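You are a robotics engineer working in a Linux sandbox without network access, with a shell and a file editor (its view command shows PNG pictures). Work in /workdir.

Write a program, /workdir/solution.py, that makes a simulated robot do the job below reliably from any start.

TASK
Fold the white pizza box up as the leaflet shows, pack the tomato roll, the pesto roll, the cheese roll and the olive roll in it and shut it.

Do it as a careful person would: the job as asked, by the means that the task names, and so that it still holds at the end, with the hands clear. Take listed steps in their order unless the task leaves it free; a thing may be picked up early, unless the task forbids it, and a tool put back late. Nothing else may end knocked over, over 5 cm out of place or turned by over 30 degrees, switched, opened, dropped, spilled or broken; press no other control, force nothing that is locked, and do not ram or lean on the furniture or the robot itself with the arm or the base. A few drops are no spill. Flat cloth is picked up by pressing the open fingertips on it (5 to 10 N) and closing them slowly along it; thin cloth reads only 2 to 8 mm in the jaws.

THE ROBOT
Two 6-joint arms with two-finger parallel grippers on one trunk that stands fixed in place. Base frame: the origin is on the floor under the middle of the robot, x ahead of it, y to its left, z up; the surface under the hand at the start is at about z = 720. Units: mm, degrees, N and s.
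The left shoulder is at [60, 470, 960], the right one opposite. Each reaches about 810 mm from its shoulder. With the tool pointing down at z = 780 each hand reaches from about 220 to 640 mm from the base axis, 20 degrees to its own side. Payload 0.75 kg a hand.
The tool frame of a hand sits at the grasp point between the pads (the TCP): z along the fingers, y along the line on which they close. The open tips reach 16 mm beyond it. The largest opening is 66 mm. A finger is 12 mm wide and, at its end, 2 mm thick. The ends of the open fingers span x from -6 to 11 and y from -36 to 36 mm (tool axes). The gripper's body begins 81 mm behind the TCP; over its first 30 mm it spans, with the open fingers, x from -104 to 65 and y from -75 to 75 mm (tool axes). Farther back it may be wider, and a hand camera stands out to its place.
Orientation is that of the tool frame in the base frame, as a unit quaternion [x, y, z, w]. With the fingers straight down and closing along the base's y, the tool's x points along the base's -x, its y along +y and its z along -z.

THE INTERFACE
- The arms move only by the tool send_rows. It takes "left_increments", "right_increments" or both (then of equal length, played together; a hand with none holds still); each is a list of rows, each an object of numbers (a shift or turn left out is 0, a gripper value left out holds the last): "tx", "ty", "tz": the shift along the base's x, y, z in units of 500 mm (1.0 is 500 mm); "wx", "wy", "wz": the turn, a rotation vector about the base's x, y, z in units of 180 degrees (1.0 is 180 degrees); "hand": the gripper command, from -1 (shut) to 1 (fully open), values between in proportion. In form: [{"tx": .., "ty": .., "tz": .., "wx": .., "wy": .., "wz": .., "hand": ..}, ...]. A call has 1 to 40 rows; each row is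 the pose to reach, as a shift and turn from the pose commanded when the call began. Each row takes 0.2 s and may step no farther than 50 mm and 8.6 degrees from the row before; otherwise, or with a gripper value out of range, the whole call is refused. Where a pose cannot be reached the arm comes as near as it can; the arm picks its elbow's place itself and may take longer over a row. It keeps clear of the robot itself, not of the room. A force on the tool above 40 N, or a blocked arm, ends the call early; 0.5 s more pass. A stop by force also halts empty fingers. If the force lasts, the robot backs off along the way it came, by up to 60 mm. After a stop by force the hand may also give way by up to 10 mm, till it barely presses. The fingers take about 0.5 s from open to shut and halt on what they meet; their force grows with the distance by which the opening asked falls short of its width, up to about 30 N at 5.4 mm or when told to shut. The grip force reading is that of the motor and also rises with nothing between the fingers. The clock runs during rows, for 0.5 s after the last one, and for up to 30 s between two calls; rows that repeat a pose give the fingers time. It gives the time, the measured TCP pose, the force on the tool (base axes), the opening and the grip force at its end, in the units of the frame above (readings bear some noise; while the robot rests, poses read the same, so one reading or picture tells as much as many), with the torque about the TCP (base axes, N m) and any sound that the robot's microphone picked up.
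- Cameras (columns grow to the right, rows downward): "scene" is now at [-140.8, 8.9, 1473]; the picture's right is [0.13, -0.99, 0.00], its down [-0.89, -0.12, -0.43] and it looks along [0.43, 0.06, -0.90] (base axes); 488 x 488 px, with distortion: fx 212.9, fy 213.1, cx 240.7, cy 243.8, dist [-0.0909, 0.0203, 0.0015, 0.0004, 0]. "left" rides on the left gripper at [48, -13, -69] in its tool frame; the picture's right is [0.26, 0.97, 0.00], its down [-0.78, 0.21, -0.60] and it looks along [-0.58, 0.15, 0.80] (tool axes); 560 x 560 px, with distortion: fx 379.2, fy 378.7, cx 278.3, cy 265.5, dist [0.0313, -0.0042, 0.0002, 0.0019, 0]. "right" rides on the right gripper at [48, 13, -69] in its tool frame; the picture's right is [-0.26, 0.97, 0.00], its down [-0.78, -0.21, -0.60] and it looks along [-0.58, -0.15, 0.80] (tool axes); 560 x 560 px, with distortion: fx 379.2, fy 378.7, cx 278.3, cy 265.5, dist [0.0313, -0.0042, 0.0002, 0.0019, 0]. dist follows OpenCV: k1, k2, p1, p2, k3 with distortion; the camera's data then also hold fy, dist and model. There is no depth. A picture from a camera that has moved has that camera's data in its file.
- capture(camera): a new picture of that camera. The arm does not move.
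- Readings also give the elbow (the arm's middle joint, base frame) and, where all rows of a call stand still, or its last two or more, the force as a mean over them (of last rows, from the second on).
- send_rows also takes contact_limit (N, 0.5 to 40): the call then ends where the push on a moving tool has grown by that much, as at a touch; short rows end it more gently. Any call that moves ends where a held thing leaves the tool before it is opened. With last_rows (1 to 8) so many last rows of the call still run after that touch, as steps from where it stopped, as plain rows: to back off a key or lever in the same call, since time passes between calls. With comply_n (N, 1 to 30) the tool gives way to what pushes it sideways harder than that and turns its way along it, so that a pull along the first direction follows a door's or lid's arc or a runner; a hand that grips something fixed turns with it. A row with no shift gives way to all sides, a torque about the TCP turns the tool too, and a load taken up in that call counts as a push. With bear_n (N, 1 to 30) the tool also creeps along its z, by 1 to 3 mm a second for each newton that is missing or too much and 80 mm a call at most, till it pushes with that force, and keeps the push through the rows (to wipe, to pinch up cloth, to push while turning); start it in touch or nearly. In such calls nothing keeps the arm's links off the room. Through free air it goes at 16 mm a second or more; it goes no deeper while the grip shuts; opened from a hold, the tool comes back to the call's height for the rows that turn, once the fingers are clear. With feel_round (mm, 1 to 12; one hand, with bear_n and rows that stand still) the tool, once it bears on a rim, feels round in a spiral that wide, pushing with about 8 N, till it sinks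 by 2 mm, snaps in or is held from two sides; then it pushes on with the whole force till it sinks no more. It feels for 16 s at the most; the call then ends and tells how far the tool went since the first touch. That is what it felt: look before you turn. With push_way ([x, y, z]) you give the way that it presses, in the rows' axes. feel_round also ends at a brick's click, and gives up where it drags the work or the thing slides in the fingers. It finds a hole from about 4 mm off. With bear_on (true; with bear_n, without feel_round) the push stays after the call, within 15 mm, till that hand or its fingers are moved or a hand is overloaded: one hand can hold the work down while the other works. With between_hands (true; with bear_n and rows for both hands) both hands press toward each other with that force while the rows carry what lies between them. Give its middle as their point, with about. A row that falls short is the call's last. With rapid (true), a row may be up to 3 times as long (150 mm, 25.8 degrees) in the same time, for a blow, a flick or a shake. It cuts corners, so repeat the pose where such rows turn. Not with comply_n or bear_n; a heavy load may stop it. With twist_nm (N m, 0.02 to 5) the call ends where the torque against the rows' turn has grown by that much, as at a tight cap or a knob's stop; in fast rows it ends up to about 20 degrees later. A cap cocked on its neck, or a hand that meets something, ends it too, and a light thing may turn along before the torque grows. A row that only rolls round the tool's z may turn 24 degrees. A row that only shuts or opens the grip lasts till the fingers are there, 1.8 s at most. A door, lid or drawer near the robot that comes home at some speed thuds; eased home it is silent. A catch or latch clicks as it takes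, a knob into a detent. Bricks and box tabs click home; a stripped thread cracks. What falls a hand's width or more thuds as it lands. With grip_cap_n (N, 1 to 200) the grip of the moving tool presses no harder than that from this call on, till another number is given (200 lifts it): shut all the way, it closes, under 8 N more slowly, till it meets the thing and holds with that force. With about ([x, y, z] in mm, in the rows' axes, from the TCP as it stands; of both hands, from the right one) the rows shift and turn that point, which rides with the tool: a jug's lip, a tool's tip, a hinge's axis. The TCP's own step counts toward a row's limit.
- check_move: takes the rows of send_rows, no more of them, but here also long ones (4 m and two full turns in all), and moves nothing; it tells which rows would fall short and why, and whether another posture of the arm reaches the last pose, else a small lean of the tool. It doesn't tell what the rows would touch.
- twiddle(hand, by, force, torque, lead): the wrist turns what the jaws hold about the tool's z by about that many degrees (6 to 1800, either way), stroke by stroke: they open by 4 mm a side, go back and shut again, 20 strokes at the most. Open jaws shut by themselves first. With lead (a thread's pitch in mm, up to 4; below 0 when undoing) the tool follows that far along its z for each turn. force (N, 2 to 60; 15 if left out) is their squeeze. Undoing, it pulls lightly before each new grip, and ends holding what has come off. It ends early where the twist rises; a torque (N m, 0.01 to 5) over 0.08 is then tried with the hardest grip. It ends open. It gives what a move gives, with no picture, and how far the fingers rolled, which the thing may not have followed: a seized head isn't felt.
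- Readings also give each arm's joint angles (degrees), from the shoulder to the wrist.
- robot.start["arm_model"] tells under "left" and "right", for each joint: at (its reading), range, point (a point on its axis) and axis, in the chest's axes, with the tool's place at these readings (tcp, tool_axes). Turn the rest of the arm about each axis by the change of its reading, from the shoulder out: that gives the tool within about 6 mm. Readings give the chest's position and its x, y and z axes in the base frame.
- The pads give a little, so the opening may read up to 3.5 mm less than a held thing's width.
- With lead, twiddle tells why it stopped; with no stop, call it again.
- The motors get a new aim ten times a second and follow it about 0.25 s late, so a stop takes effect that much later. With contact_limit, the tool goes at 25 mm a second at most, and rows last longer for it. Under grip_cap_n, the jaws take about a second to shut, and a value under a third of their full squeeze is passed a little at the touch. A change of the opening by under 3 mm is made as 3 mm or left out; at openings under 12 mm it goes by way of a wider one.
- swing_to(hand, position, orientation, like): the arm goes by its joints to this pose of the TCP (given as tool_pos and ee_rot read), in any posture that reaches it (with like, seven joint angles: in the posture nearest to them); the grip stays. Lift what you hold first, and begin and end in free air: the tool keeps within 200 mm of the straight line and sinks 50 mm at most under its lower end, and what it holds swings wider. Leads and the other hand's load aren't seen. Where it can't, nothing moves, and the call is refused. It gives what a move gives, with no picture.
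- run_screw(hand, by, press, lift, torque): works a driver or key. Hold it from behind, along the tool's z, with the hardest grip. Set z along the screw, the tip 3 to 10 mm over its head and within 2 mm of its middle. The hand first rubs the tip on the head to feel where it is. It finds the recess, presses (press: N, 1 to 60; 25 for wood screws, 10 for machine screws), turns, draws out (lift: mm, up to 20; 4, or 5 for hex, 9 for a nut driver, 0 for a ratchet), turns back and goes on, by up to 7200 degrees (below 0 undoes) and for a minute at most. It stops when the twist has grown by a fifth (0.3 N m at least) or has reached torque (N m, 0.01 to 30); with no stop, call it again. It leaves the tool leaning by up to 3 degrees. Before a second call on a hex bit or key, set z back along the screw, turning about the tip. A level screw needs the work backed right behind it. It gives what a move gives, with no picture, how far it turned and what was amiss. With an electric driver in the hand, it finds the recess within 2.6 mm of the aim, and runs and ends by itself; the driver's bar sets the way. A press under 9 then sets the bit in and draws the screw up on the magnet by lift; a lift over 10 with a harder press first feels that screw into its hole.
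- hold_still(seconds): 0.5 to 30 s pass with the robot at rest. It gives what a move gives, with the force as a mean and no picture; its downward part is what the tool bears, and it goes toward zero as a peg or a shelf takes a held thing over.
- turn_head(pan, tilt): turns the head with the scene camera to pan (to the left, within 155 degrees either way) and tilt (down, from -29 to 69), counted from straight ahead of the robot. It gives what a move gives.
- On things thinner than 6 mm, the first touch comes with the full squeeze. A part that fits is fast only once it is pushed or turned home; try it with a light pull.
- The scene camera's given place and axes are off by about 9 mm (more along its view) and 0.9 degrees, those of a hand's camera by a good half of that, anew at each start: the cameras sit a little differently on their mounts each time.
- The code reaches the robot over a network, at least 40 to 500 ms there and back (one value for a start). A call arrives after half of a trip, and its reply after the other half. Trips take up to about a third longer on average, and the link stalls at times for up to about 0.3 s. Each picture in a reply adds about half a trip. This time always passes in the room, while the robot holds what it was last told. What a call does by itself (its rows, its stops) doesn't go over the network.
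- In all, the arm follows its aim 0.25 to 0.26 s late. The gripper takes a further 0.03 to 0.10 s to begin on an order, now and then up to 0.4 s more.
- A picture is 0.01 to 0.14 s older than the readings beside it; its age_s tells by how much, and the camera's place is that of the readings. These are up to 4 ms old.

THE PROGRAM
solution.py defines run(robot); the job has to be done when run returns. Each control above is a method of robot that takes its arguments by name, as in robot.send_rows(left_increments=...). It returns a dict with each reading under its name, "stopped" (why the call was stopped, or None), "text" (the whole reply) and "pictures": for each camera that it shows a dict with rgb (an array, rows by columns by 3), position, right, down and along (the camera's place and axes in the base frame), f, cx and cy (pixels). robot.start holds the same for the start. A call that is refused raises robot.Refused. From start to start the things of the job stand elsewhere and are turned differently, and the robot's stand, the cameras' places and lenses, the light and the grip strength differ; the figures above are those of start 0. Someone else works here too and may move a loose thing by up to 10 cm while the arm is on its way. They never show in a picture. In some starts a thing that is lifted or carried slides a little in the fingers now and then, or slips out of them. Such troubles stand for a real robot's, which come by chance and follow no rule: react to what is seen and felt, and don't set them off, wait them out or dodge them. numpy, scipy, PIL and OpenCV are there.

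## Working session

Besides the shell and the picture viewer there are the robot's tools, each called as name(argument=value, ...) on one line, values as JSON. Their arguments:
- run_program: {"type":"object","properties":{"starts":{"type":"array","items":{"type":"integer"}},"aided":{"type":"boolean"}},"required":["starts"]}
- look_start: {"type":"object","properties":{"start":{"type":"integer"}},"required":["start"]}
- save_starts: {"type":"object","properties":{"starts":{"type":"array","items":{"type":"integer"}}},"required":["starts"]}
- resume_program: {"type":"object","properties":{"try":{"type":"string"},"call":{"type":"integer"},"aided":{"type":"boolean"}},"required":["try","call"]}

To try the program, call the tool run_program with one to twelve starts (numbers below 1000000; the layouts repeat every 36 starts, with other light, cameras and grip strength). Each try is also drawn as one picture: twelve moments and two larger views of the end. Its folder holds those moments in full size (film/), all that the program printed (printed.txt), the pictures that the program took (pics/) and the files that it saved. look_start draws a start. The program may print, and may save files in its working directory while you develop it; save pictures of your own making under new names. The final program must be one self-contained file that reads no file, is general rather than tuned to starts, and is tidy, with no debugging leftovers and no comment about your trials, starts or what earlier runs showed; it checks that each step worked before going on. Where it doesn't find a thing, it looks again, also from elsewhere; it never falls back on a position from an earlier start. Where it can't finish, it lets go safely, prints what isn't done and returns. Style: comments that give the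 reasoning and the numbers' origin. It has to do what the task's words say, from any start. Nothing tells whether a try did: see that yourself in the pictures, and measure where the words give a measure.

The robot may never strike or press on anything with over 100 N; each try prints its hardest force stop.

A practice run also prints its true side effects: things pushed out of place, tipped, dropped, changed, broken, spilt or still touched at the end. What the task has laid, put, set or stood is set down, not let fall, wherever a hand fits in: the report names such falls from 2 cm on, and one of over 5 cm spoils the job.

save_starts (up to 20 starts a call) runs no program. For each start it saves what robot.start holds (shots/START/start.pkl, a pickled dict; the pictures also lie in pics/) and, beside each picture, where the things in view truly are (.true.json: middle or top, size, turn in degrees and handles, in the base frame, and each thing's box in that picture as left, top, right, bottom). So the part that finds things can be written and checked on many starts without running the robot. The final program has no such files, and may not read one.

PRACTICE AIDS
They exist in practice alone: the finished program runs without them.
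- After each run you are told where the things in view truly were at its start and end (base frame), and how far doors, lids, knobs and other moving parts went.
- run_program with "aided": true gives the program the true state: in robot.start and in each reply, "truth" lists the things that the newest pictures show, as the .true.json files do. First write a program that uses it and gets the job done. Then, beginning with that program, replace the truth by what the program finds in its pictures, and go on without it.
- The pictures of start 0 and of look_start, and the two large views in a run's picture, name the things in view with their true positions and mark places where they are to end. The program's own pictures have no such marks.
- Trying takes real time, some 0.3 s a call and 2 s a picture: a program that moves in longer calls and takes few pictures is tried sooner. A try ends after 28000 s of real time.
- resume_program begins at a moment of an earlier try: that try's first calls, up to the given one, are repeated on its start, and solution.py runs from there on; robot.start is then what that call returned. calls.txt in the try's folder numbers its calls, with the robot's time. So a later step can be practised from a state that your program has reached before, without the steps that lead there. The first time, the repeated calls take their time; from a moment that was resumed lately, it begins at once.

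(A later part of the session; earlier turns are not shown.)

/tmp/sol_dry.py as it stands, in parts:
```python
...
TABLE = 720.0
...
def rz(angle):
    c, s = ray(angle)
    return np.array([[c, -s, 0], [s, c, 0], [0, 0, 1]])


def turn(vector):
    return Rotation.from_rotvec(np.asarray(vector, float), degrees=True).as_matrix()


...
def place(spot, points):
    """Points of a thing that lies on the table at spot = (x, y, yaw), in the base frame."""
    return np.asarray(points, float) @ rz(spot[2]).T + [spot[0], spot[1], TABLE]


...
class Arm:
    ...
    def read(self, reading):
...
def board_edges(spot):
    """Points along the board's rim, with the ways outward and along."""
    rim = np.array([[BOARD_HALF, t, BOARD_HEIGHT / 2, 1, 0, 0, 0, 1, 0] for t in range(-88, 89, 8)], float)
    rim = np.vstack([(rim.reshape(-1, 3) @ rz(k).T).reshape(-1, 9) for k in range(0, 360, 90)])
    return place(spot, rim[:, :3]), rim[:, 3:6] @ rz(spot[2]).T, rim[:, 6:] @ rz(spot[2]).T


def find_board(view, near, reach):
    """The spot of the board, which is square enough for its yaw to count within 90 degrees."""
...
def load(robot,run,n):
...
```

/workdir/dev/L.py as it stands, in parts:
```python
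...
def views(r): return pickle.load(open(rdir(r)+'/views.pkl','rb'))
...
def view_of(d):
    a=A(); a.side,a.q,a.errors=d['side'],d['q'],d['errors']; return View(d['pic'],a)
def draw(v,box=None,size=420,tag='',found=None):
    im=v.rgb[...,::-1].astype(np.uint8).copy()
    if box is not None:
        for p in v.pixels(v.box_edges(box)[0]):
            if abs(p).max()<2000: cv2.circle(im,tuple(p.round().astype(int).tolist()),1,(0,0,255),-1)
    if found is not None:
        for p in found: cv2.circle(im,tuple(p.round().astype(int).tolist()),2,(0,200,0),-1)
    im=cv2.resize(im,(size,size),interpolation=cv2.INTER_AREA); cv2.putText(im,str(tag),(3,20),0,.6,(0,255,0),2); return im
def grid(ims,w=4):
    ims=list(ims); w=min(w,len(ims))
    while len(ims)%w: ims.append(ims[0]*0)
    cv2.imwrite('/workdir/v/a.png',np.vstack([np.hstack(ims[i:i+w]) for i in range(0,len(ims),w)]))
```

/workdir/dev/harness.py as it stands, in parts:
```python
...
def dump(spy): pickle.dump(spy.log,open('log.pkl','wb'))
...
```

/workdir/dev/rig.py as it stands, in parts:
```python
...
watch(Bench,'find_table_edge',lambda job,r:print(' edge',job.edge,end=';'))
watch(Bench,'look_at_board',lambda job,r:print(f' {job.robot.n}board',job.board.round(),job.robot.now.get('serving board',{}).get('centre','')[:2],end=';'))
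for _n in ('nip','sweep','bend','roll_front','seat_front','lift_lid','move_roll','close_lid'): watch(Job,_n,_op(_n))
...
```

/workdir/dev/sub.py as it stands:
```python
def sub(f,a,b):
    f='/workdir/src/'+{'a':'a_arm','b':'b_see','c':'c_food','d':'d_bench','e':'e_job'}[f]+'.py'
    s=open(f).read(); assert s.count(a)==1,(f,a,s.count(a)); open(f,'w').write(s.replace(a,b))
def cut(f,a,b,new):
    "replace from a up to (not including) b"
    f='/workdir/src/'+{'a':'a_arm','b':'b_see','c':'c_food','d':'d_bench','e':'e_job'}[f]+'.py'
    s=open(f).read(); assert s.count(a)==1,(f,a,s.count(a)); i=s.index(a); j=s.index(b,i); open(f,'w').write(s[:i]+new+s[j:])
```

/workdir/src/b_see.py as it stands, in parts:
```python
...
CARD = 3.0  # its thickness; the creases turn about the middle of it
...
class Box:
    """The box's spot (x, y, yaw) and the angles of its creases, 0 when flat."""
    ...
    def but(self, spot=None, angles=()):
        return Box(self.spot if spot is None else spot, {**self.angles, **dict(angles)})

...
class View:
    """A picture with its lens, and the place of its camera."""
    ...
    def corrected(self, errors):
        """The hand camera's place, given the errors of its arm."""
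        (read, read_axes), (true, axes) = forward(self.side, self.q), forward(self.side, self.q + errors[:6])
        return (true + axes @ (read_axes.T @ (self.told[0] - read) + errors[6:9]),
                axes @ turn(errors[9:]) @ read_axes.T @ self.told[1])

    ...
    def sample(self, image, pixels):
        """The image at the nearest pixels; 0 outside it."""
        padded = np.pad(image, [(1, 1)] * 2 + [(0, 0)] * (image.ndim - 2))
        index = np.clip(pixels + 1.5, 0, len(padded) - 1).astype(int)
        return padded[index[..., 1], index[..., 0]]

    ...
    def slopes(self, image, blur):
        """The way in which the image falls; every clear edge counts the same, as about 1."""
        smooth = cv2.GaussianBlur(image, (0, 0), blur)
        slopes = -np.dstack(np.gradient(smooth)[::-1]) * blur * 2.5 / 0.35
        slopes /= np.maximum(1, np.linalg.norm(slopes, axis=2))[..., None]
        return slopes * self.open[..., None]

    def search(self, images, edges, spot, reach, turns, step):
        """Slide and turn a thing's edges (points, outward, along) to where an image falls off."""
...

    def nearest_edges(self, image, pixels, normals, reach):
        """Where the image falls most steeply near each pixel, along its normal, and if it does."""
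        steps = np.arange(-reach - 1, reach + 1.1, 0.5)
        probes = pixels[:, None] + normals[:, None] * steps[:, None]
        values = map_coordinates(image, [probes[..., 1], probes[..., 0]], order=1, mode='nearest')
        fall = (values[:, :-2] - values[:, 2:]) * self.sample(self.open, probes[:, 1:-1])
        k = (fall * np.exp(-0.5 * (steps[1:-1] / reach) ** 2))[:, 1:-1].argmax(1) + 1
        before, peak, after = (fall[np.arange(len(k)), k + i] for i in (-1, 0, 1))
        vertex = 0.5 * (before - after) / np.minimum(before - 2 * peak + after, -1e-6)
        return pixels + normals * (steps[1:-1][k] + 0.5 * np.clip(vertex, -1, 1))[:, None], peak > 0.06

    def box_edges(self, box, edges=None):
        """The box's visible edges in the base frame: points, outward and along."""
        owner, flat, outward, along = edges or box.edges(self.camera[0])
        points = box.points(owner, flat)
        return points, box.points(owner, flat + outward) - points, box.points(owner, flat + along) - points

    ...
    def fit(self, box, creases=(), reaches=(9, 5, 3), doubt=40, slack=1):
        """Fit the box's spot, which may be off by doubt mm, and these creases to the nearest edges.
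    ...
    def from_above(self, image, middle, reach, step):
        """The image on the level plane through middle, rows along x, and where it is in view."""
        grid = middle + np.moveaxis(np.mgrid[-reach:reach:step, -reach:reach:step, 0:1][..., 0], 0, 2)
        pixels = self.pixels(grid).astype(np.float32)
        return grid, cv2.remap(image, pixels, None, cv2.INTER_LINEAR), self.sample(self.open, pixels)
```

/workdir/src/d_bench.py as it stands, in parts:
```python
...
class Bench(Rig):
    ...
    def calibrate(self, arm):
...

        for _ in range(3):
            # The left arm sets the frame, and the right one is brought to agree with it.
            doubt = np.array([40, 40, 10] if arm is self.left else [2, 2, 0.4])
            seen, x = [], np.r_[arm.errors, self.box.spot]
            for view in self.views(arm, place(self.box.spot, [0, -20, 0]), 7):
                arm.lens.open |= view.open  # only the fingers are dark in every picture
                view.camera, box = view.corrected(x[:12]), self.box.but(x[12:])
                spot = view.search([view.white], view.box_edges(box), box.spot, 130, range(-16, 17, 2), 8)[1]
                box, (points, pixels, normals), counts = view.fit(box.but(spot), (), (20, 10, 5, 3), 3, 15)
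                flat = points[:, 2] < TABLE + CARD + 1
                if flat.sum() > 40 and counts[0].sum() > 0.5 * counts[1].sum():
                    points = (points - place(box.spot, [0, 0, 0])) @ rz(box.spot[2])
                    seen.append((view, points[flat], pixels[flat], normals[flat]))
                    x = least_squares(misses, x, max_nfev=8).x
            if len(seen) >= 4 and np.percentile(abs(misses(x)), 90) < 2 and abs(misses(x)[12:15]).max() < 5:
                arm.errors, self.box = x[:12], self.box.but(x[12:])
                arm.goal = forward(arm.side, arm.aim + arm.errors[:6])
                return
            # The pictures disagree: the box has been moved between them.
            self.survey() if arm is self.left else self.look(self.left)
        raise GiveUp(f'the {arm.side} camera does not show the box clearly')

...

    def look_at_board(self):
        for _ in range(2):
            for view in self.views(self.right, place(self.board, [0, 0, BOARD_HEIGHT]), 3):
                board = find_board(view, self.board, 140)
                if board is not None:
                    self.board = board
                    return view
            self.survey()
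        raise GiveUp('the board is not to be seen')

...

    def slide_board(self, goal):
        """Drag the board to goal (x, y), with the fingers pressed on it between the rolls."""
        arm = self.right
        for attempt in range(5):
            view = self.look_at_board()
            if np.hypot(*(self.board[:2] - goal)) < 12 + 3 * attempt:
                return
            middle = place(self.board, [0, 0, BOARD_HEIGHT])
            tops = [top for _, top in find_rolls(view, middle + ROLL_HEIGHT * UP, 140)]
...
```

View /workdir/v/a.png

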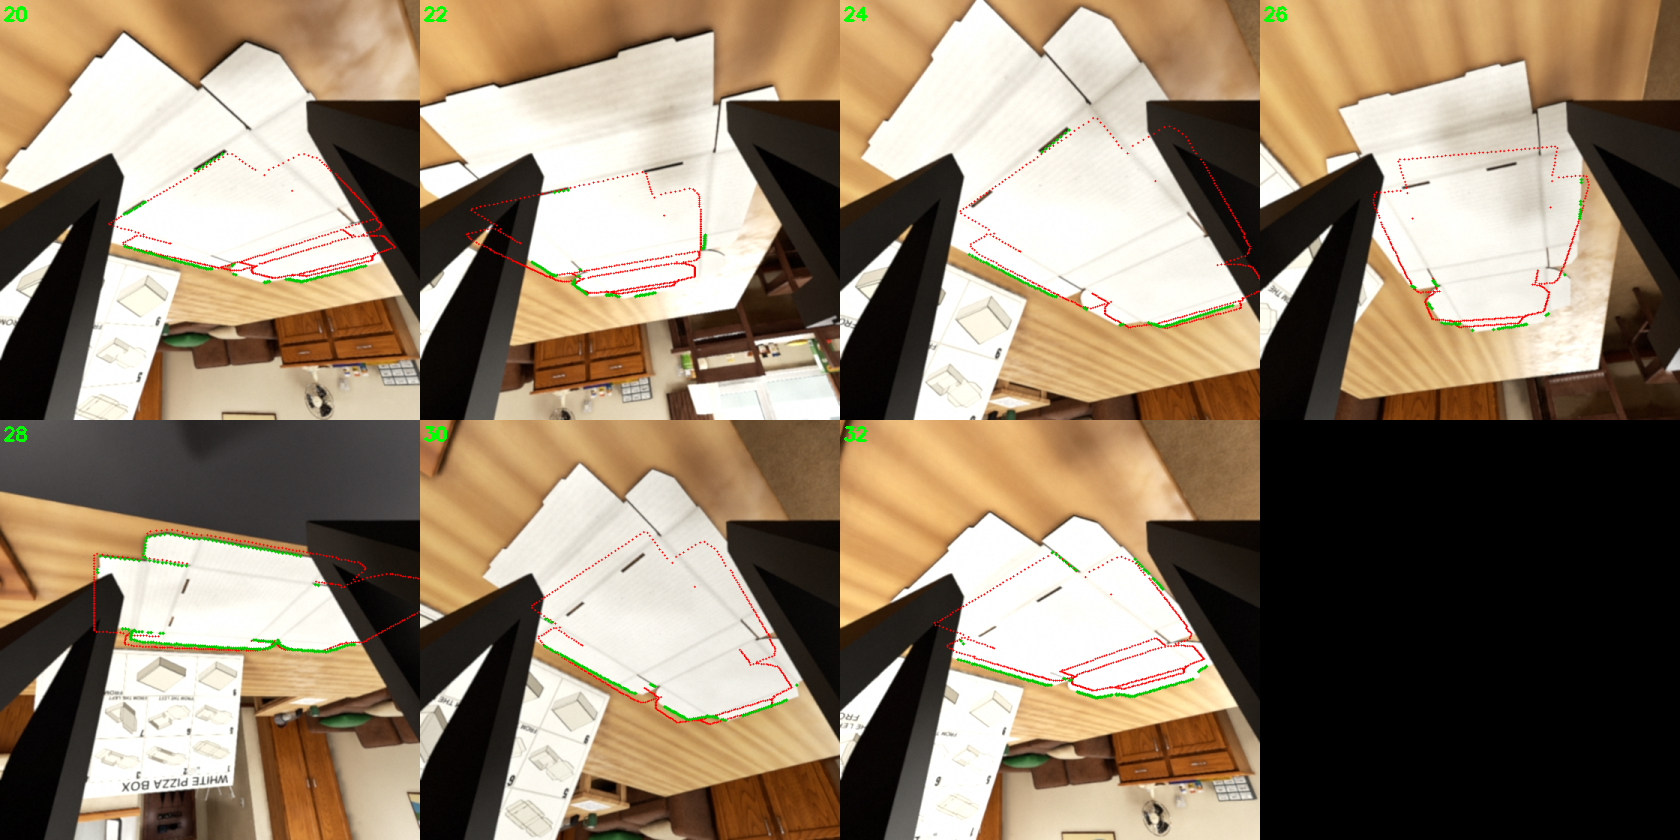

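```bash
cd /workdir && cat > /tmp/e.py <<'E'
exec(open('/workdir/dev/sub.py').read())
sub('b','''    def nearest_edges(self''','''    def align(self, box):
        """Turn the camera, by up to 13 degrees, to where the box's outline fits the picture best."""
        centre, axes = self.camera
        points, outward, along = (e[::len(e) // 150 + 1] for e in self.box_edges(box))
        turns = turn(np.mgrid[-13:13.1, -13:13.1, -10:10.1:2.5].reshape(3, -1).T)
        pixels = self.pixels((points - centre) @ axes @ turns, (0, np.eye(3)))
        normals = self.normals(points, outward, along)[1]
        score = (self.sample(self.slopes(self.white, 5), pixels) * normals).sum((1, 2))
        self.camera = centre, axes @ turns[score.argmax()]

    def nearest_edges(self''')
sub('d','''                spot = view.search([view.white], view.box_edges(box), box.spot, 130, range(-16, 17, 2), 8)[1]
                box, (points, pixels, normals), counts = view.fit(box.but(spot), (), (20, 10, 5, 3), 3, 15)
''','''                view.align(box)
                box, (points, pixels, normals), counts = view.fit(box, (), (20, 10, 5, 3), 3, 15)
''')
E
python3 /tmp/e.py
cat > /tmp/t1.py <<'E'
exec(open('/workdir/dev/L.py').read())
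import time
usual = np.array([1, 1, 1, 3, 3, 3, 4, 4, 7, 0.5, 0.5, 0.5])
def cal(R,spot0,left,new,ims=None):
    box0=Box(spot0,R[0]['angles'])
    doubt = np.array([40, 40, 10] if left else [2, 2, 0.4])
    def misses(x):
        return np.concatenate([x[:12] / usual, (x[12:] - box0.spot) / doubt] + [
            0.5 * ((view.pixels(place(x[12:], points), view.corrected(x[:12])) - pixels) * normals).sum(1)
            for view, points, pixels, normals in seen])
    seen,x=[],np.r_[R[0]['errors'],box0.spot]; sh=[]
    for d in R:
        view=view_of(d); view.camera,box=view.corrected(x[:12]),box0.but(x[12:])
        if new: view.align(box)
        else: box=box.but(view.search([view.white], view.box_edges(box), box.spot, 130, range(-16, 17, 2), 8)[1])
        box,(points,pixels,normals),counts=view.fit(box,(),(20,10,5,3),3,15)
        flat = points[:, 2] < TABLE + CARD + 1
        sh.append(int(100*counts[0].sum()/counts[1].sum()))
        if ims is not None: ims.append(draw(view,box,tag=d['n'],found=pixels))
        if flat.sum() > 40 and counts[0].sum() > 0.5 * counts[1].sum():
            points = (points - place(box.spot, [0, 0, 0])) @ rz(box.spot[2])
            seen.append((view, points[flat], pixels[flat], normals[flat]))
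            x = least_squares(misses, x, max_nfev=8).x
    return sh,round(np.percentile(abs(misses(x)), 90),2),x[:6],x[12:]
for r in ['083:45','083:26','083:40','083:111','064:0','064:35','064:127']:
    try: V=views(r)
    except Exception as e: continue
    C=[d for d in V if 'calibrate' in d['why'] and 'look' not in d['why']]
    for k in range(0,min(len(C),21),7):
        R=C[k:k+7]
        if len(R)<7: continue
        b=R[0]['truth'].get('')
        for new in (0,1):
            t=time.time(); print(r,R[0]['side'][0],new,*cal(R,R[0]['spot'],R[0]['side']=='left',new),b and b['centre'][:2],round(time.time()-t,1))
E
python3 /tmp/t1.py
```

```text
083:45 l 0 [91, 89, 93, 87, 62, 88, 92] 0.48 [-0.   0.3 -0.2 -1.3  1.3 -6.1] [445.9 224.1  -0.8] [447.0, 220.0] 2.3
083:45 l 1 [91, 90, 93, 87, 62, 88, 92] 0.47 [-0.   0.3 -0.2 -1.3  1.3 -6.1] [446.  224.1  -0.8] [447.0, 220.0] 1.5
083:45 r 0 [28, 21, 31, 15, 94, 92, 83] 0.46 [ 0.2 -0.2  0.4 -2.   2.7  0.5] [442.3 217.9  -0.9] [447.0, 220.0] 1.9
083:45 r 1 [67, 50, 89, 93, 95, 92, 83] 0.49 [ 0.2  0.   0.  -1.9  3.   0.3] [441.1 215.7  -0.9] [447.0, 220.0] 1.5
083:45 r 0 [15, 49, 40, 50, 39, 20, 85] 0.84 [-0.2  0.4 -1.5 -2.3  2.9  0.1] [443.5 221.9  -0.9] [447.0, 220.0] 1.8
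083:45 r 1 [49, 93, 83, 96, 94, 59, 85] 0.42 [ 0.3 -0.1  0.2 -1.8  2.9  0.5] [439.6 215.2  -1.1] [447.0, 220.0] 1.4
083:26 l 0 [91, 87, 92, 64, 80, 88, 93] 0.48 [-0.   0.3 -0.6 -2.4  2.4 -0.6] [505.3 381.9  33.7] [510.0, 374.0] 2.0
083:26 l 1 [91, 87, 92, 64, 79, 88, 93] 0.47 [-0.   0.3 -0.6 -2.4  2.4 -0.6] [505.3 381.9  33.7] [510.0, 374.0] 1.4
083:40 l 0 [96, 91, 92, 92, 93, 95, 94] 0.4 [ 0.1 -0.2  0.2 -1.9  0.   5.5] [400.5 268.3 -29.7] [400.0, 264.0] 2.1
083:40 l 1 [39, 89, 84, 91, 93, 95, 94] 0.4 [ 0.1 -0.1  0.1 -1.9  0.   5.5] [400.7 268.1 -29.7] [400.0, 264.0] 1.4
083:40 r 0 [95, 53, 82, 65, 91, 95, 77] 0.35 [ 0.4  0.3 -0.1 -1.2 -0.2 -3.2] [398.9 264.7 -29.7] [400.0, 264.0] 2.3
083:40 r 1 [95, 53, 83, 65, 91, 95, 77] 0.34 [ 0.4  0.3 -0.1 -1.2 -0.1 -3.2] [399.  264.9 -29.7] [400.0, 264.0] 1.4
083:40 r 0 [70, 54, 80, 87, 11, 63, 50] 0.26 [ 0.6  0.   0.1 -1.2 -0.3 -3.2] [417.3  75.8   0.6] [418.0, 74.0] 2.4
083:40 r 1 [69, 51, 81, 87, 47, 66, 54] 0.27 [ 0.6  0.   0.1 -1.2 -0.3 -3.2] [417.3  75.8   0.6] [418.0, 74.0] 1.5
083:111 l 0 [94, 93, 92, 95, 93, 96, 92] 0.39 [-0.1 -0.1  0.2  2.1  1.7 -0.1] [346.  194.6 -27.5] [356.0, 199.0] 2.1
083:111 l 1 [94, 93, 92, 95, 94, 96, 92] 0.39 [-0.1 -0.1  0.2  2.1  1.7 -0.1] [346.  194.6 -27.5] [356.0, 199.0] 1.3
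083:111 r 0 [23, 22, 33, 82, 63, 68, 85] 0.32 [ 0.8  0.3  0.2 -2.5  1.2 -0.2] [349.  196.1 -26.6] [356.0, 199.0] 1.9
083:111 r 1 [81, 89, 77, 82, 63, 68, 85] 0.48 [ 1.   0.1  0.5 -2.5  1.   0.2] [349.3 198.5 -26.9] [356.0, 199.0] 1.4
083:111 r 0 [68, 70, 82, 88, 61, 82, 71] 0.29 [ 0.9  0.2  0.1 -2.4  1.2  0.4] [424.3  82.9   0.3] [432.0, 82.0] 2.6
083:111 r 1 [69, 70, 82, 88, 61, 82, 70] 0.3 [ 0.9  0.2  0.1 -2.4  1.2  0.4] [424.3  82.9   0.3] [432.0, 82.0] 1.7
```

```bash
cd /workdir && sed -i 's/abs(misses(x)\[12:15\]).max() < 5:/abs(misses(x)[12:15]).max() < 8:/' src/d_bench.py && cat runs/083_start26/printed.txt | cut -c1-900; cat > /tmp/t1.py <<'E'
exec(open('/workdir/dev/L.py').read())
ims=[]
for r in ['083:26','083:40']:
    V=views(r)
    for d in V:
        if 'look_at_board' in d['why'] or 'slide_board' in d['why']:
            v=view_of(d); b=d['truth'].get('serving board')
            print(r,d['n'],d['why'][-2:],d['board'],b and (b['centre'],b['yaw']))
            im=v.rgb[...,::-1].astype(np.uint8).copy()
            f=find_board(v,d['board'],140)
            if f is not None:
                for p in v.pixels(board_edges(f)[0]): cv2.circle(im,tuple(p.round().astype(int).tolist()),2,(255,0,0),-1)
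            im=cv2.resize(im,(400,400),interpolation=cv2.INTER_AREA); cv2.putText(im,r+' %d'%d['n'],(3,20),0,.6,(0,255,0),2); ims.append(im)
grid(ims[:16])
E
python3 /tmp/t1.py
```

```text
 survey 17cal [-0.   0.3 -0.6 -2.4  2.4 -0.6] [505.3 381.9  33.7]; 30cal [ 0.7  0.2 -0.9 -0.4 -0.1  2.8] [505.2 379.6  34.2]; edge 286.0;
== get_ready ck32 t61 [510.0, 374.0] y34 
 34board [470.   8. -17.] [473.0, 1.0]; 36board [470.   8. -17.] [473.0, 1.0]; 47board [ 478. -187.  -42.] [443.0, -181.0]; 58board [ 382. -258.  -38.] [372.0, -259.0]; 62board [ 383. -258.  -38.] [372.0, -259.0]; 73board [ 390. -265.  -34.] [377.0, -264.0];
FAILED 82 GiveUp('the board does not slide') ['make_room:1368', 'slide_board:1209'] [510.0, 374.0] y34 
083:26 34 ['look_at_board', 'views'] [494.5   7.5 -16. ] ([473.0, 1.0, 726.0], -108.0)
083:26 36 ['look_at_board', 'views'] [470.   8. -17.] ([473.0, 1.0, 726.0], -108.0)
083:26 38 ['make_room', 'slide_board'] [470.5   7.5 -17. ] ([473.0, 1.0, 726.0], -108.0)
083:26 47 ['look_at_board', 'views'] [ 405.  -284.9  -17. ] ([443.0, -181.0, 726.0], -119.0)
083:26 49 ['make_room', 'slide_board'] [ 477.5 -186.9  -42. ] ([443.0, -181.0, 726.0], -119.0)
083:26 58 ['look_at_board', 'views'] [ 405.  -284.9  -42. ] ([372.0, -259.0, 726.0], -128.0)
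083:26 60 ['make_room', 'slide_board'] [ 382.  -257.9  -38. ] ([372.0, -259.0, 726.0], -128.0)
083:26 62 ['look_at_board', 'views'] [ 382.  -257.9  -38. ] ([372.0, -259.0, 726.0], -128.0)
083:26 64 ['make_room', 'slide_board'] [ 383.  -258.4  -38. ] ([372.0, -259.0, 726.0], -128.0)
083:26 73 ['look_at_board', 'views'] [ 405.  -284.9  -38. ] ([377.0, -264.0, 726.0], -128.0)
083:26 75 ['make_room', 'slide_board'] [ 390.  -264.9  -34. ] ([377.0, -264.0, 726.0], -128.0)
083:40 36 ['look_at_board', 'views'] [445.5 -74.  -23. ] ([450.0, -78.0, 726.0], 158.0)
083:40 38 ['look_at_board', 'views'] [454.5 -71.  -22. ] ([450.0, -78.0, 726.0], 158.0)
083:40 40 ['make_room', 'slide_board'] [450.5 -81.5 -22. ] ([450.0, -78.0, 726.0], 158.0)
083:40 49 ['look_at_board', 'views'] [ 405.  -290.2  -22. ] ([401.0, -275.0, 726.0], 158.0)
083:40 51 ['make_room', 'slide_board'] [ 406.  -271.2  -21. ] ([401.0, -275.0, 726.0], 158.0)
083:40 60 ['look_at_board', 'views'] [ 405.  -290.2  -21. ] ([398.0, -285.0, 726.0], 159.0)
083:40 567 ['look_at_board', 'views'] [685.  72.   3.] ([398.0, -285.0, 726.0], 159.0)
```

View /workdir/v/a.png

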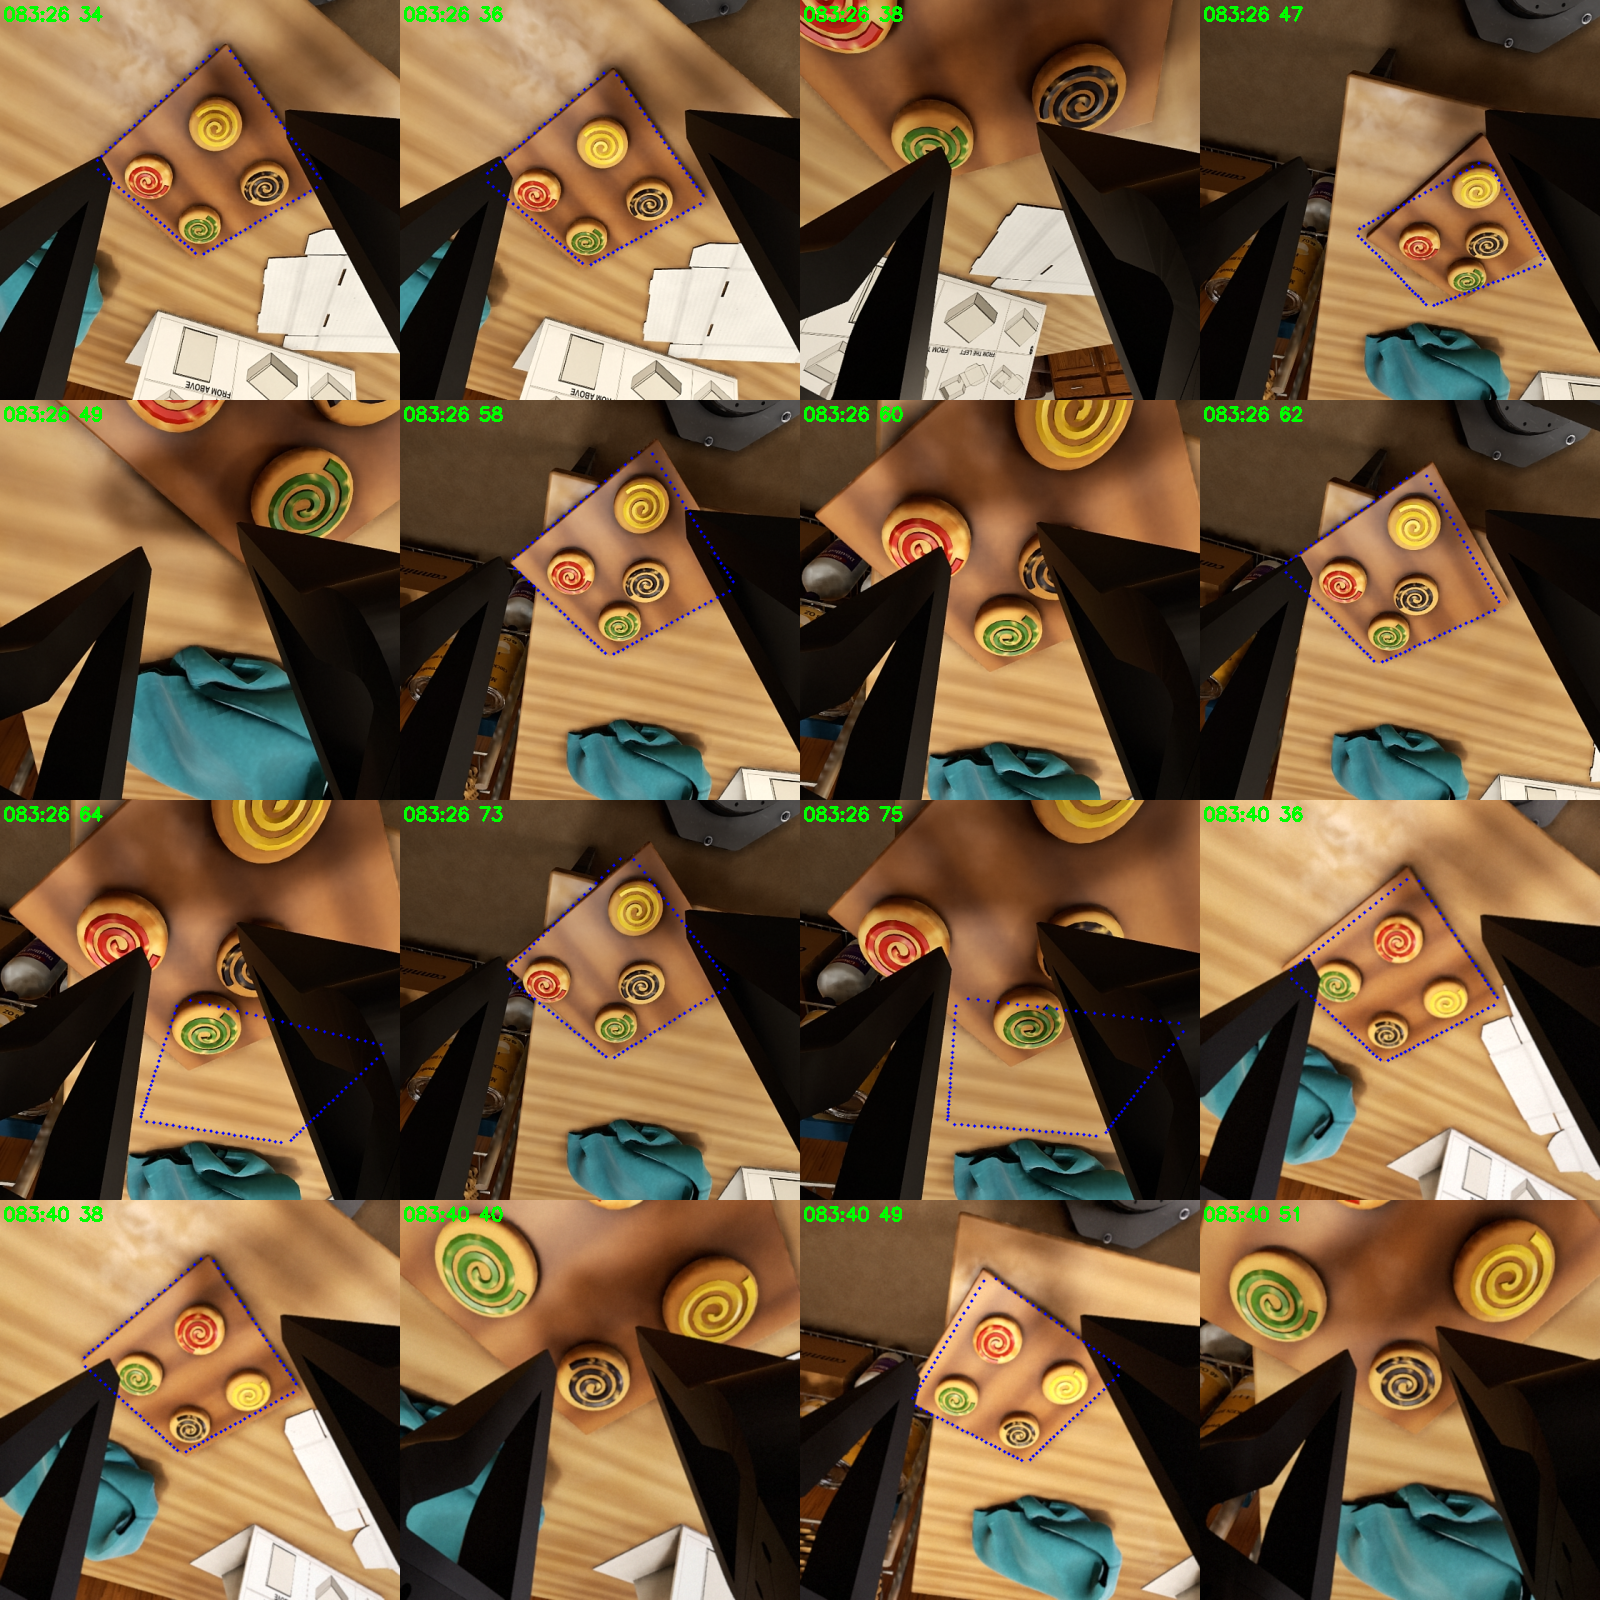

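```bash
cd /workdir && cat dev/tr5.py; python3 dev/tr5.py 083:26 37 82 | cut -c1-230; sed -n 36,50p runs/083_start26/calls.txt | cut -c1-200
```

```text
exec(open('/workdir/dev/L.py').read())
run,a,b=sys.argv[1],int(sys.argv[2]),int(sys.argv[3]); V=views(run)
e=[d for d in V if d['side']=='right'][-1]['errors']
for n,k,f,stack,r,T in calls(run):
    if a<=n<=b and k!='capture':
        arm=Arm.__new__(Arm); arm.side='right'; arm.errors=e; arm.read(r); R=arm.pose()[1]
        print(n,[x for x in stack if x not in('send','play','go')][-1],arm.tip()-[0,0,720],f"lean{np.degrees(np.arccos(-R[2,2])):.0f}",np.array(r['right_contact_force']).round(),f"g{arm.gap:.1f} S{r['right_grasp_force']:.1f}",*[k[0]+str([int(x) for x in t[1]]) for k,t in T.items() if 'roll' in k],(r['stopped'] or '')[:50])
37 travel [469.9   9.1  96.1] lean15 [-19. -18.   2.] g34.0 S0.1 t[505, -56, 742] p[532, 29, 742] c[413, -27, 742] o[441, 59, 742] 
39 slide_board [471.7  10.3  53.4] lean16 [3. 4. 4.] g34.0 S0.0 t[505, -56, 742] p[532, 29, 742] c[413, -27, 742] o[467, 20, 742] 
40 touch_down [471.8   9.6  39.4] lean15 [-18. -17.   5.] g34.0 S0.0 t[505, -56, 742] p[532, 29, 742] c[413, -27, 742] o[467, 20, 742] 
41 touch_down [474.9  10.2  30.2] lean16 [ 8.  9. 12.] g34.0 S0.3 t[505, -56, 742] p[532, 29, 742] c[413, -27, 742] o[467, 21, 740] 
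42 touch_down [475.    9.5  27.5] lean16 [-14. -15.  15.] g34.0 S0.5 t[505, -56, 742] p[532, 29, 742] c[413, -27, 742] o[467, 21, 739] 
43 touch_down [473.    7.1  26.7] lean16 [17. 19.  9.] g33.8 S0.1 t[505, -56, 742] p[532, 29, 742] c[413, -27, 742] o[467, 21, 738] 
44 drag [ 389.6 -294.3    5.4] lean12 [10.  5. -9.] g34.0 S0.1 t[464, -243, 742] p[507, -163, 742] c[367, -204, 742] o[443, -159, 740] 
45 rise [ 391.2 -296.1   74.6] lean15 [ 4.  1. -9.] g34.0 S0.0 t[464, -243, 742] p[507, -163, 742] c[367, -204, 742] o[443, -159, 740] 
46 travel [ 271.6 -310.7  200.7] lean5 [10.  7. -3.] g66.0 S0.0 t[464, -243, 742] p[507, -163, 742] c[367, -204, 742] o[443, -159, 740] 
48 travel [ 517.6 -217.6   92.4] lean0 [-17.  -7.   3.] g34.0 S0.1 t[464, -243, 742] p[507, -163, 742] c[367, -204, 742] o[443, -159, 740] 
50 slide_board [ 519.7 -218.    49.5] lean0 [2. 2. 5.] g34.0 S0.1 t[464, -243, 742] p[507, -163, 742] c[367, -204, 742] o[443, -159, 740] 
51 touch_down [ 524.1 -216.2   37.8] lean0 [-17.  -9.   4.] g34.0 S0.1 t[464, -243, 742] p[507, -163, 742] c[367, -204, 742] o[443, -159, 740] 
52 touch_down [ 523.1 -217.2   20.5] lean0 [3. 2. 5.] g34.0 S0.0 t[464, -243, 742] p[507, -163, 742] c[367, -204, 742] o[443, -159, 740] 
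53 touch_down [ 521.  -218.6   14.9] lean0 [ 4.  2. 12.] g34.0 S0.0 t[464, -243, 742] p[507, -163, 742] c[367, -204, 742] o[443, -159, 740] 
54 touch_down [ 521.  -218.7   14.9] lean0 [ 5.  3. 14.] g34.0 S0.2 t[464, -243, 742] p[507, -163, 742] c[367, -204, 742] o[443, -159, 740] 
55 drag [ 444.6 -311.1   14.8] lean1 [18. 14. 13.] g34.6 S2.2 t[383, -323, 742] p[439, -252, 742] c[294, -269, 742] o[375, -238, 740] 
56 rise [ 442.5 -312.7   84.4] lean0 [-1. -0. -9.] g34.0 S0.1 t[383, -324, 742] p[438, -252, 742] c[293, -269, 742] o[375, -238, 740] 
57 travel [ 274.2 -312.   205.5] lean5 [11.  6. -2.] g66.0 S0.1 t[383, -324, 742] p[438, -252, 742] c[293, -269, 742] o[375, -238, 740] 
59 travel [ 343.5 -290.    91.9] lean0 [-10.  -4.   4.] g34.0 S0.1 t[383, -324, 742] p[438, -252, 742] c[293, -269, 742] o[375, -238, 740] 
61 travel [ 252.8 -295.7  201.9] lean5 [11.  7. -3.] g66.0 S0.1 t[383, -324, 742] p[438, -252, 742] c[293, -269, 742] o[375, -238, 740] 
63 travel [ 346.3 -287.4   90.5] lean0 [-10.  -4.   4.] g34.0 S0.2 t[383, -324, 742] p[438, -252, 742] c[293, -269, 742] o[375, -238, 740] 
65 slide_board [ 347.8 -288.6   45.4] lean0 [0. 2. 5.] g34.0 S0.1 t[383, -324, 742] p[438, -252, 742] c[293, -269, 742] o[375, -238, 740] 
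66 touch_down [ 357.7 -282.9   34.2] lean0 [-9. -5.  6.] g34.0 S0.0 t[383, -324, 742] p[438, -252, 742] c[293, -269, 742] o[375, -238, 740] 
67 touch_down [ 352.8 -285.8   18.2] lean0 [4. 3. 8.] g33.8 S0.0 t[383, -324, 742] p[438, -252, 742] c[293, -269, 742] o[375, -238, 740] 
68 touch_down [ 350.7 -287.    14.1] lean0 [ 3.  6. 16.] g33.4 S0.0 t[383, -324, 741] p[438, -252, 742] c[293, -269, 742] o[375, -238, 740] 
69 touch_down [ 350.5 -287.2   14.2] lean0 [ 1.  5. 17.] g33.4 S0.1 t[383, -324, 741] p[438, -252, 742] c[293, -269, 742] o[375, -238, 740] 
70 drag [ 366.8 -311.1   14.4] lean0 [-17.   6.  20.] g34.4 S1.3 t[400, -348, 741] p[442, -257, 742] c[298, -275, 742] o[379, -243, 740] 
71 rise [ 367.3 -312.7   82.4] lean0 [ -2.   0. -10.] g34.0 S0.0 t[401, -350, 742] p[443, -257, 742] c[298, -275, 742] o[379, -243, 740] 
72 travel [ 274.7 -313.6  204.6] lean5 [12.  6. -3.] g66.0 S0.2 t[401, -350, 742] p[443, -257, 742] c[298, -275, 742] o[379, -243, 740] 
74 travel [ 360.  -301.4   90.2] lean0 [-9. -4.  4.] g34.0 S0.0 t[401, -350, 742] p[443, -257, 742] c[298, -275, 742] o[379, -243, 740] 
76 slide_board [ 361.2 -301.2   46.3] lean0 [2. 2. 6.] g34.0 S0.1 t[401, -350, 742] p[443, -257, 742] c[298, -275, 742] o[379, -243, 740] 
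77 touch_down [ 372.  -295.5   34.8] lean0 [-8. -5.  6.] g34.0 S0.1 t[401, -350, 742] p[443, -257, 742] c[298, -275, 742] o[379, -243, 740] 
78 touch_down [ 364.9 -300.    18.8] lean0 [2. 2. 6.] g34.0 S0.1 t[401, -350, 742] p[443, -257, 742] c[298, -275, 742] o[379, -243, 740] 
79 touch_down [ 363.6 -301.    14.2] lean0 [ 5.  0. 20.] g34.0 S0.1 t[401, -350, 742] p[443, -257, 742] c[298, -275, 742] o[379, -243, 740] 
80 touch_down [ 363.6 -301.1   14.3] lean1 [ 8.  2. 25.] g34.0 S0.0 t[401, -350, 742] p[443, -257, 742] c[298, -275, 742] o[379, -243, 740] 
81 drag [ 373.6 -313.9   14.3] lean0 [-18.   9.  23.] g32.1 S0.0 t[409, -359, 742] p[450, -266, 742] c[305, -286, 742] o[387, -253, 740] 
82 rise [ 372.3 -315.9   81.1] lean0 [ -1.  -2. -10.] g34.0 S0.0 t[409, -360, 742] p[450, -266, 742] c[305, -286, 742] o[387, -253, 740] 
36 66.5 s capture
37 69.2 s send_rows
38 69.2 s capture
39 70.5 s send_rows
40 71.3 s send_rows
41 72.7 s send_rows
42 73.6 s send_rows
43 74.6 s send_rows
44 82.8 s send_rows
45 84.4 s send_rows
46 87.0 s send_rows
47 87.1 s capture
48 90.5 s send_rows
49 90.6 s capture
50 91.9 s send_rows
```

```bash
cd /workdir && cat > dev/bset.py <<'E'
exec(open('/workdir/dev/L.py').read())
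import json
S=[]
for f in sorted(glob.glob('/workdir/runs/*/views.pkl')):
    if int(f.split('/')[-2][:3])<60: continue
    try: V=pickle.load(open(f,'rb'))
    except Exception: continue
    for d in V:
        b=d['truth'].get('serving board') if isinstance(d.get('truth'),dict) else None
        if b and d['side']=='right' and 'look_at_board' in d.get('why',''):
            key=(f.split('start')[1],tuple(d['q'].round(0)))
            S.append((f.split('/')[-2]+':%d'%d['n'],d,np.array([*b['centre'][:2],b['yaw']])))
print(len(S))
C=[]
for k in range(36):
    st=pickle.load(open(f'/workdir/shots/{k}/start.pkl','rb'))
    t=json.load(open(glob.glob(f'/workdir/shots/{k}/pics/*scene*.true.json')[0])); t=t['things'] if isinstance(t,dict) else t
    b=[x for x in t if x['name']=='serving board']
    if b: C.append((k,st['pictures']['scene'],np.array([*b[0]['centre'][:2],b[0]['yaw']])))
print(len(C),b)
pickle.dump((S,C),open('/tmp/bset.pkl','wb'))
E
python3 dev/bset.py; cat > /tmp/t1.py <<'E'
exec(open('/workdir/dev/L.py').read())
S,C=pickle.load(open('/tmp/bset.pkl','rb'))
ims=[];seen=set()
for tag,d,t in S:
    key=(tag.split('start')[1].split(':')[0],tuple((t/20).round()))
    if key in seen: continue
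    seen.add(key)
    v=view_of(d)
    g,im,ok=v.from_above(v.reddish,place(t,[0,0,12]),200,2); g,rgb,ok=v.from_above(v.rgb,place(t,[0,0,12]),200,2)
    a=np.hstack([rgb[...,::-1],np.repeat(np.clip(im*100*ok,0,255)[...,None],3,2)]).astype(np.uint8).copy()
    for p in place([0,0,t[2]],[[95,100,0],[-95,100,0],[95,-100,0],[-95,-100,0]]): cv2.circle(a,(int(100+p[1]/2),int(100+p[0]/2)),2,(0,255,0),-1)
    cv2.putText(a,tag,(3,12),0,.4,(0,255,0),1); ims.append(a)
print(len(ims)); grid(ims[:24],4)
E
python3 /tmp/t1.py
```

```text
63
33 [{'name': 'serving board', 'centre': [348.0, -243.0, 726.0], 'size': [190.0, 200.0, 12.0], 'yaw': 177.0, 'tilt': 0, 'foot_top_z': [720.0, 732.0], 'box': [230, 186, 293, 237]}]
16
```

View /workdir/v/a.png

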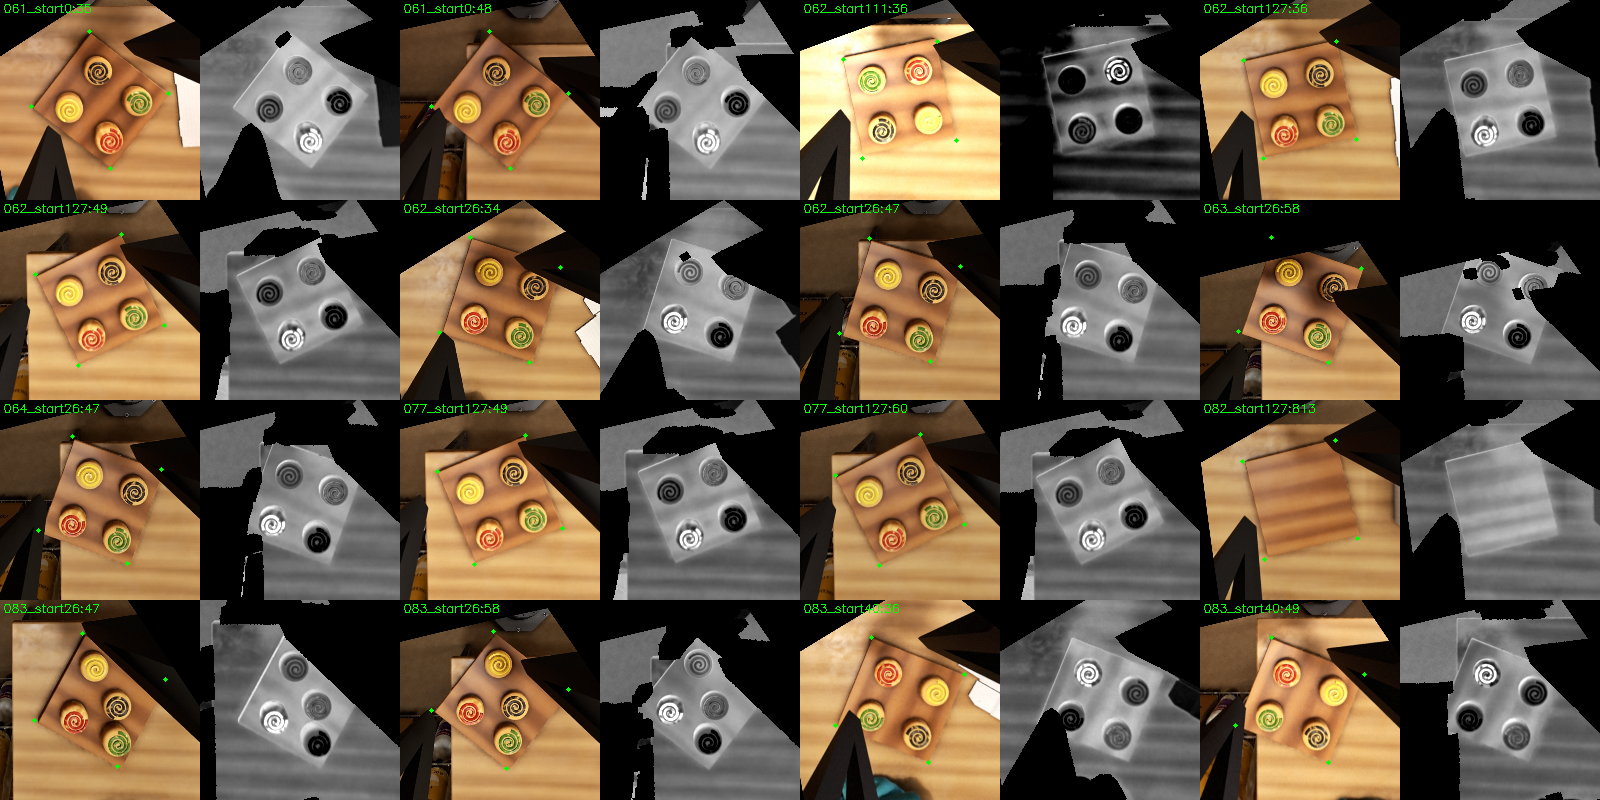

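```bash
cd /workdir && cat > /tmp/t1.py <<'E'
exec(open('/workdir/dev/L.py').read())
S,C=pickle.load(open('/tmp/bset.pkl','rb'))
U=[];seen=set()
for tag,d,t in S:
    key=(tag.split('start')[1].split(':')[0],tuple((t/20).round()),tuple((d['q']/8).round()))
    if key in seen: continue
    seen.add(key); U.append((tag,view_of(d),t))
CV=[(k,View(p),t) for k,p,t in C]
def edges(spot,eye,half=(95,100)):
    rim=np.array([[half[k%2],t,0,1,0,0,0,1,0] for k in range(4) for t in range(-88,89,8)],float)
    rim=np.vstack([(r.reshape(-1,3)@rz(90*k+spot[2]).T).reshape(-1,9) for k,r in enumerate(np.split(rim,4))])
    p=rim[:,:3]+[spot[0],spot[1],720]
    p[:,2]+=6 if eye is None else 12*(((eye-p)*rim[:,3:6]).sum(1)<0)
    return p,rim[:,3:6],rim[:,6:]
def f0(v,near,reach):
    spot, images = np.array([*near[:2], 0.0]), (v.reddish, v.bright)
    score, spot = v.search(images, board_edges(spot), spot, reach, range(-45, 45, 5), 8)
    s2, spot = v.search(images, board_edges(spot), spot, 9, range(-4, 5), 1.5)
    return score,s2,spot
def mk(img):
    def f(v,near,reach):
        spot, images = np.array([*near[:2], 0.0]), [img(v)]
        score, spot = v.search(images, board_edges(spot), spot, reach, range(-45, 45, 5), 7)
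        s2,spot=max((v.search(images, edges(spot+[0,0,k],v.camera[0]), spot+[0,0,k], 9, range(-4, 5), 1.5) for k in (0,90)),key=lambda b:b[0])
        return score,s2,spot
    return f
rng=np.random.default_rng(0)
for name,f in [('old',f0),('red',mk(lambda v:v.reddish)),('red1.5',mk(lambda v:1.6*v.reddish)),('red-br',mk(lambda v:1.6*v.reddish-.5*v.bright))]:
    for nm,D,reach in (('hand',U,140),('scene',CV,260)):
        E=[]
        for tag,v,t in D:
            near=t[:2]+rng.uniform(-70,70,2) if nm=='hand' else (430,-150)
            s,s2,spot=f(v,near,reach); e=spot-t; e[2]=(e[2]+45)%90-45
            E.append([*e,s,s2])
        E=np.array(E); bad=(np.hypot(*E[:,:2].T)>(20 if nm=='hand' else 45))|(abs(E[:,2])>8)
        with np.printoptions(precision=2): print(name,nm,len(E),'bad',[(D[i][0],*E[i,3:].round(2).tolist()) for i in np.where(bad)[0]],'rms',np.sqrt((E[~bad,:3]**2).mean(0)),'min',np.sort(E[~bad,3])[:4],np.sort(E[~bad,4])[:4])
E
python3 /tmp/t1.py
```

```text
old hand 28 bad [('061_start0:48', 0.63, 0.31), ('083_start26:58', 0.54, 0.35), ('083_start40:567', 0.13, 0.08)] rms [6.36 4.93 0.69] min [0.55 0.56 0.59 0.59] [0.37 0.39 0.39 0.39]
old scene 33 bad [] rms [16.27 12.9   1.14] min [0.62 0.62 0.64 0.69] [0.58 0.63 0.65 0.67]
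red hand 28 bad [('083_start40:567', 0.03, 0.01)] rms [4.34 4.95 0.58] min [0.41 0.42 0.43 0.44] [0.26 0.26 0.28 0.33]
red scene 33 bad [] rms [16.55 12.79  1.06] min [0.53 0.59 0.59 0.6 ] [0.54 0.65 0.66 0.69]
red1.5 hand 28 bad [('083_start40:36', 0.78, 0.47), ('083_start40:567', 0.21, 0.13)] rms [5.13 5.21 0.81] min [0.48 0.48 0.5  0.51] [0.37 0.38 0.39 0.4 ]
red1.5 scene 33 bad [] rms [17.72 13.11  1.26] min [0.67 0.67 0.71 0.72] [0.64 0.83 0.84 0.84]
red-br hand 28 bad [('062_start26:47', 0.5, 0.34), ('083_start40:36', 0.77, 0.5), ('083_start40:38', 0.76, 0.46), ('083_start40:567', 0.06, 0.03)] rms [6.06 5.55 1.49] min [0.46 0.46 0.47 0.47] [0.25 0.31 0.33 0.36]
red-br scene 33 bad [] rms [19.11 13.42  1.24] min [0.67 0.7  0.72 0.74] [0.66 0.8  0.85 0.85]
```

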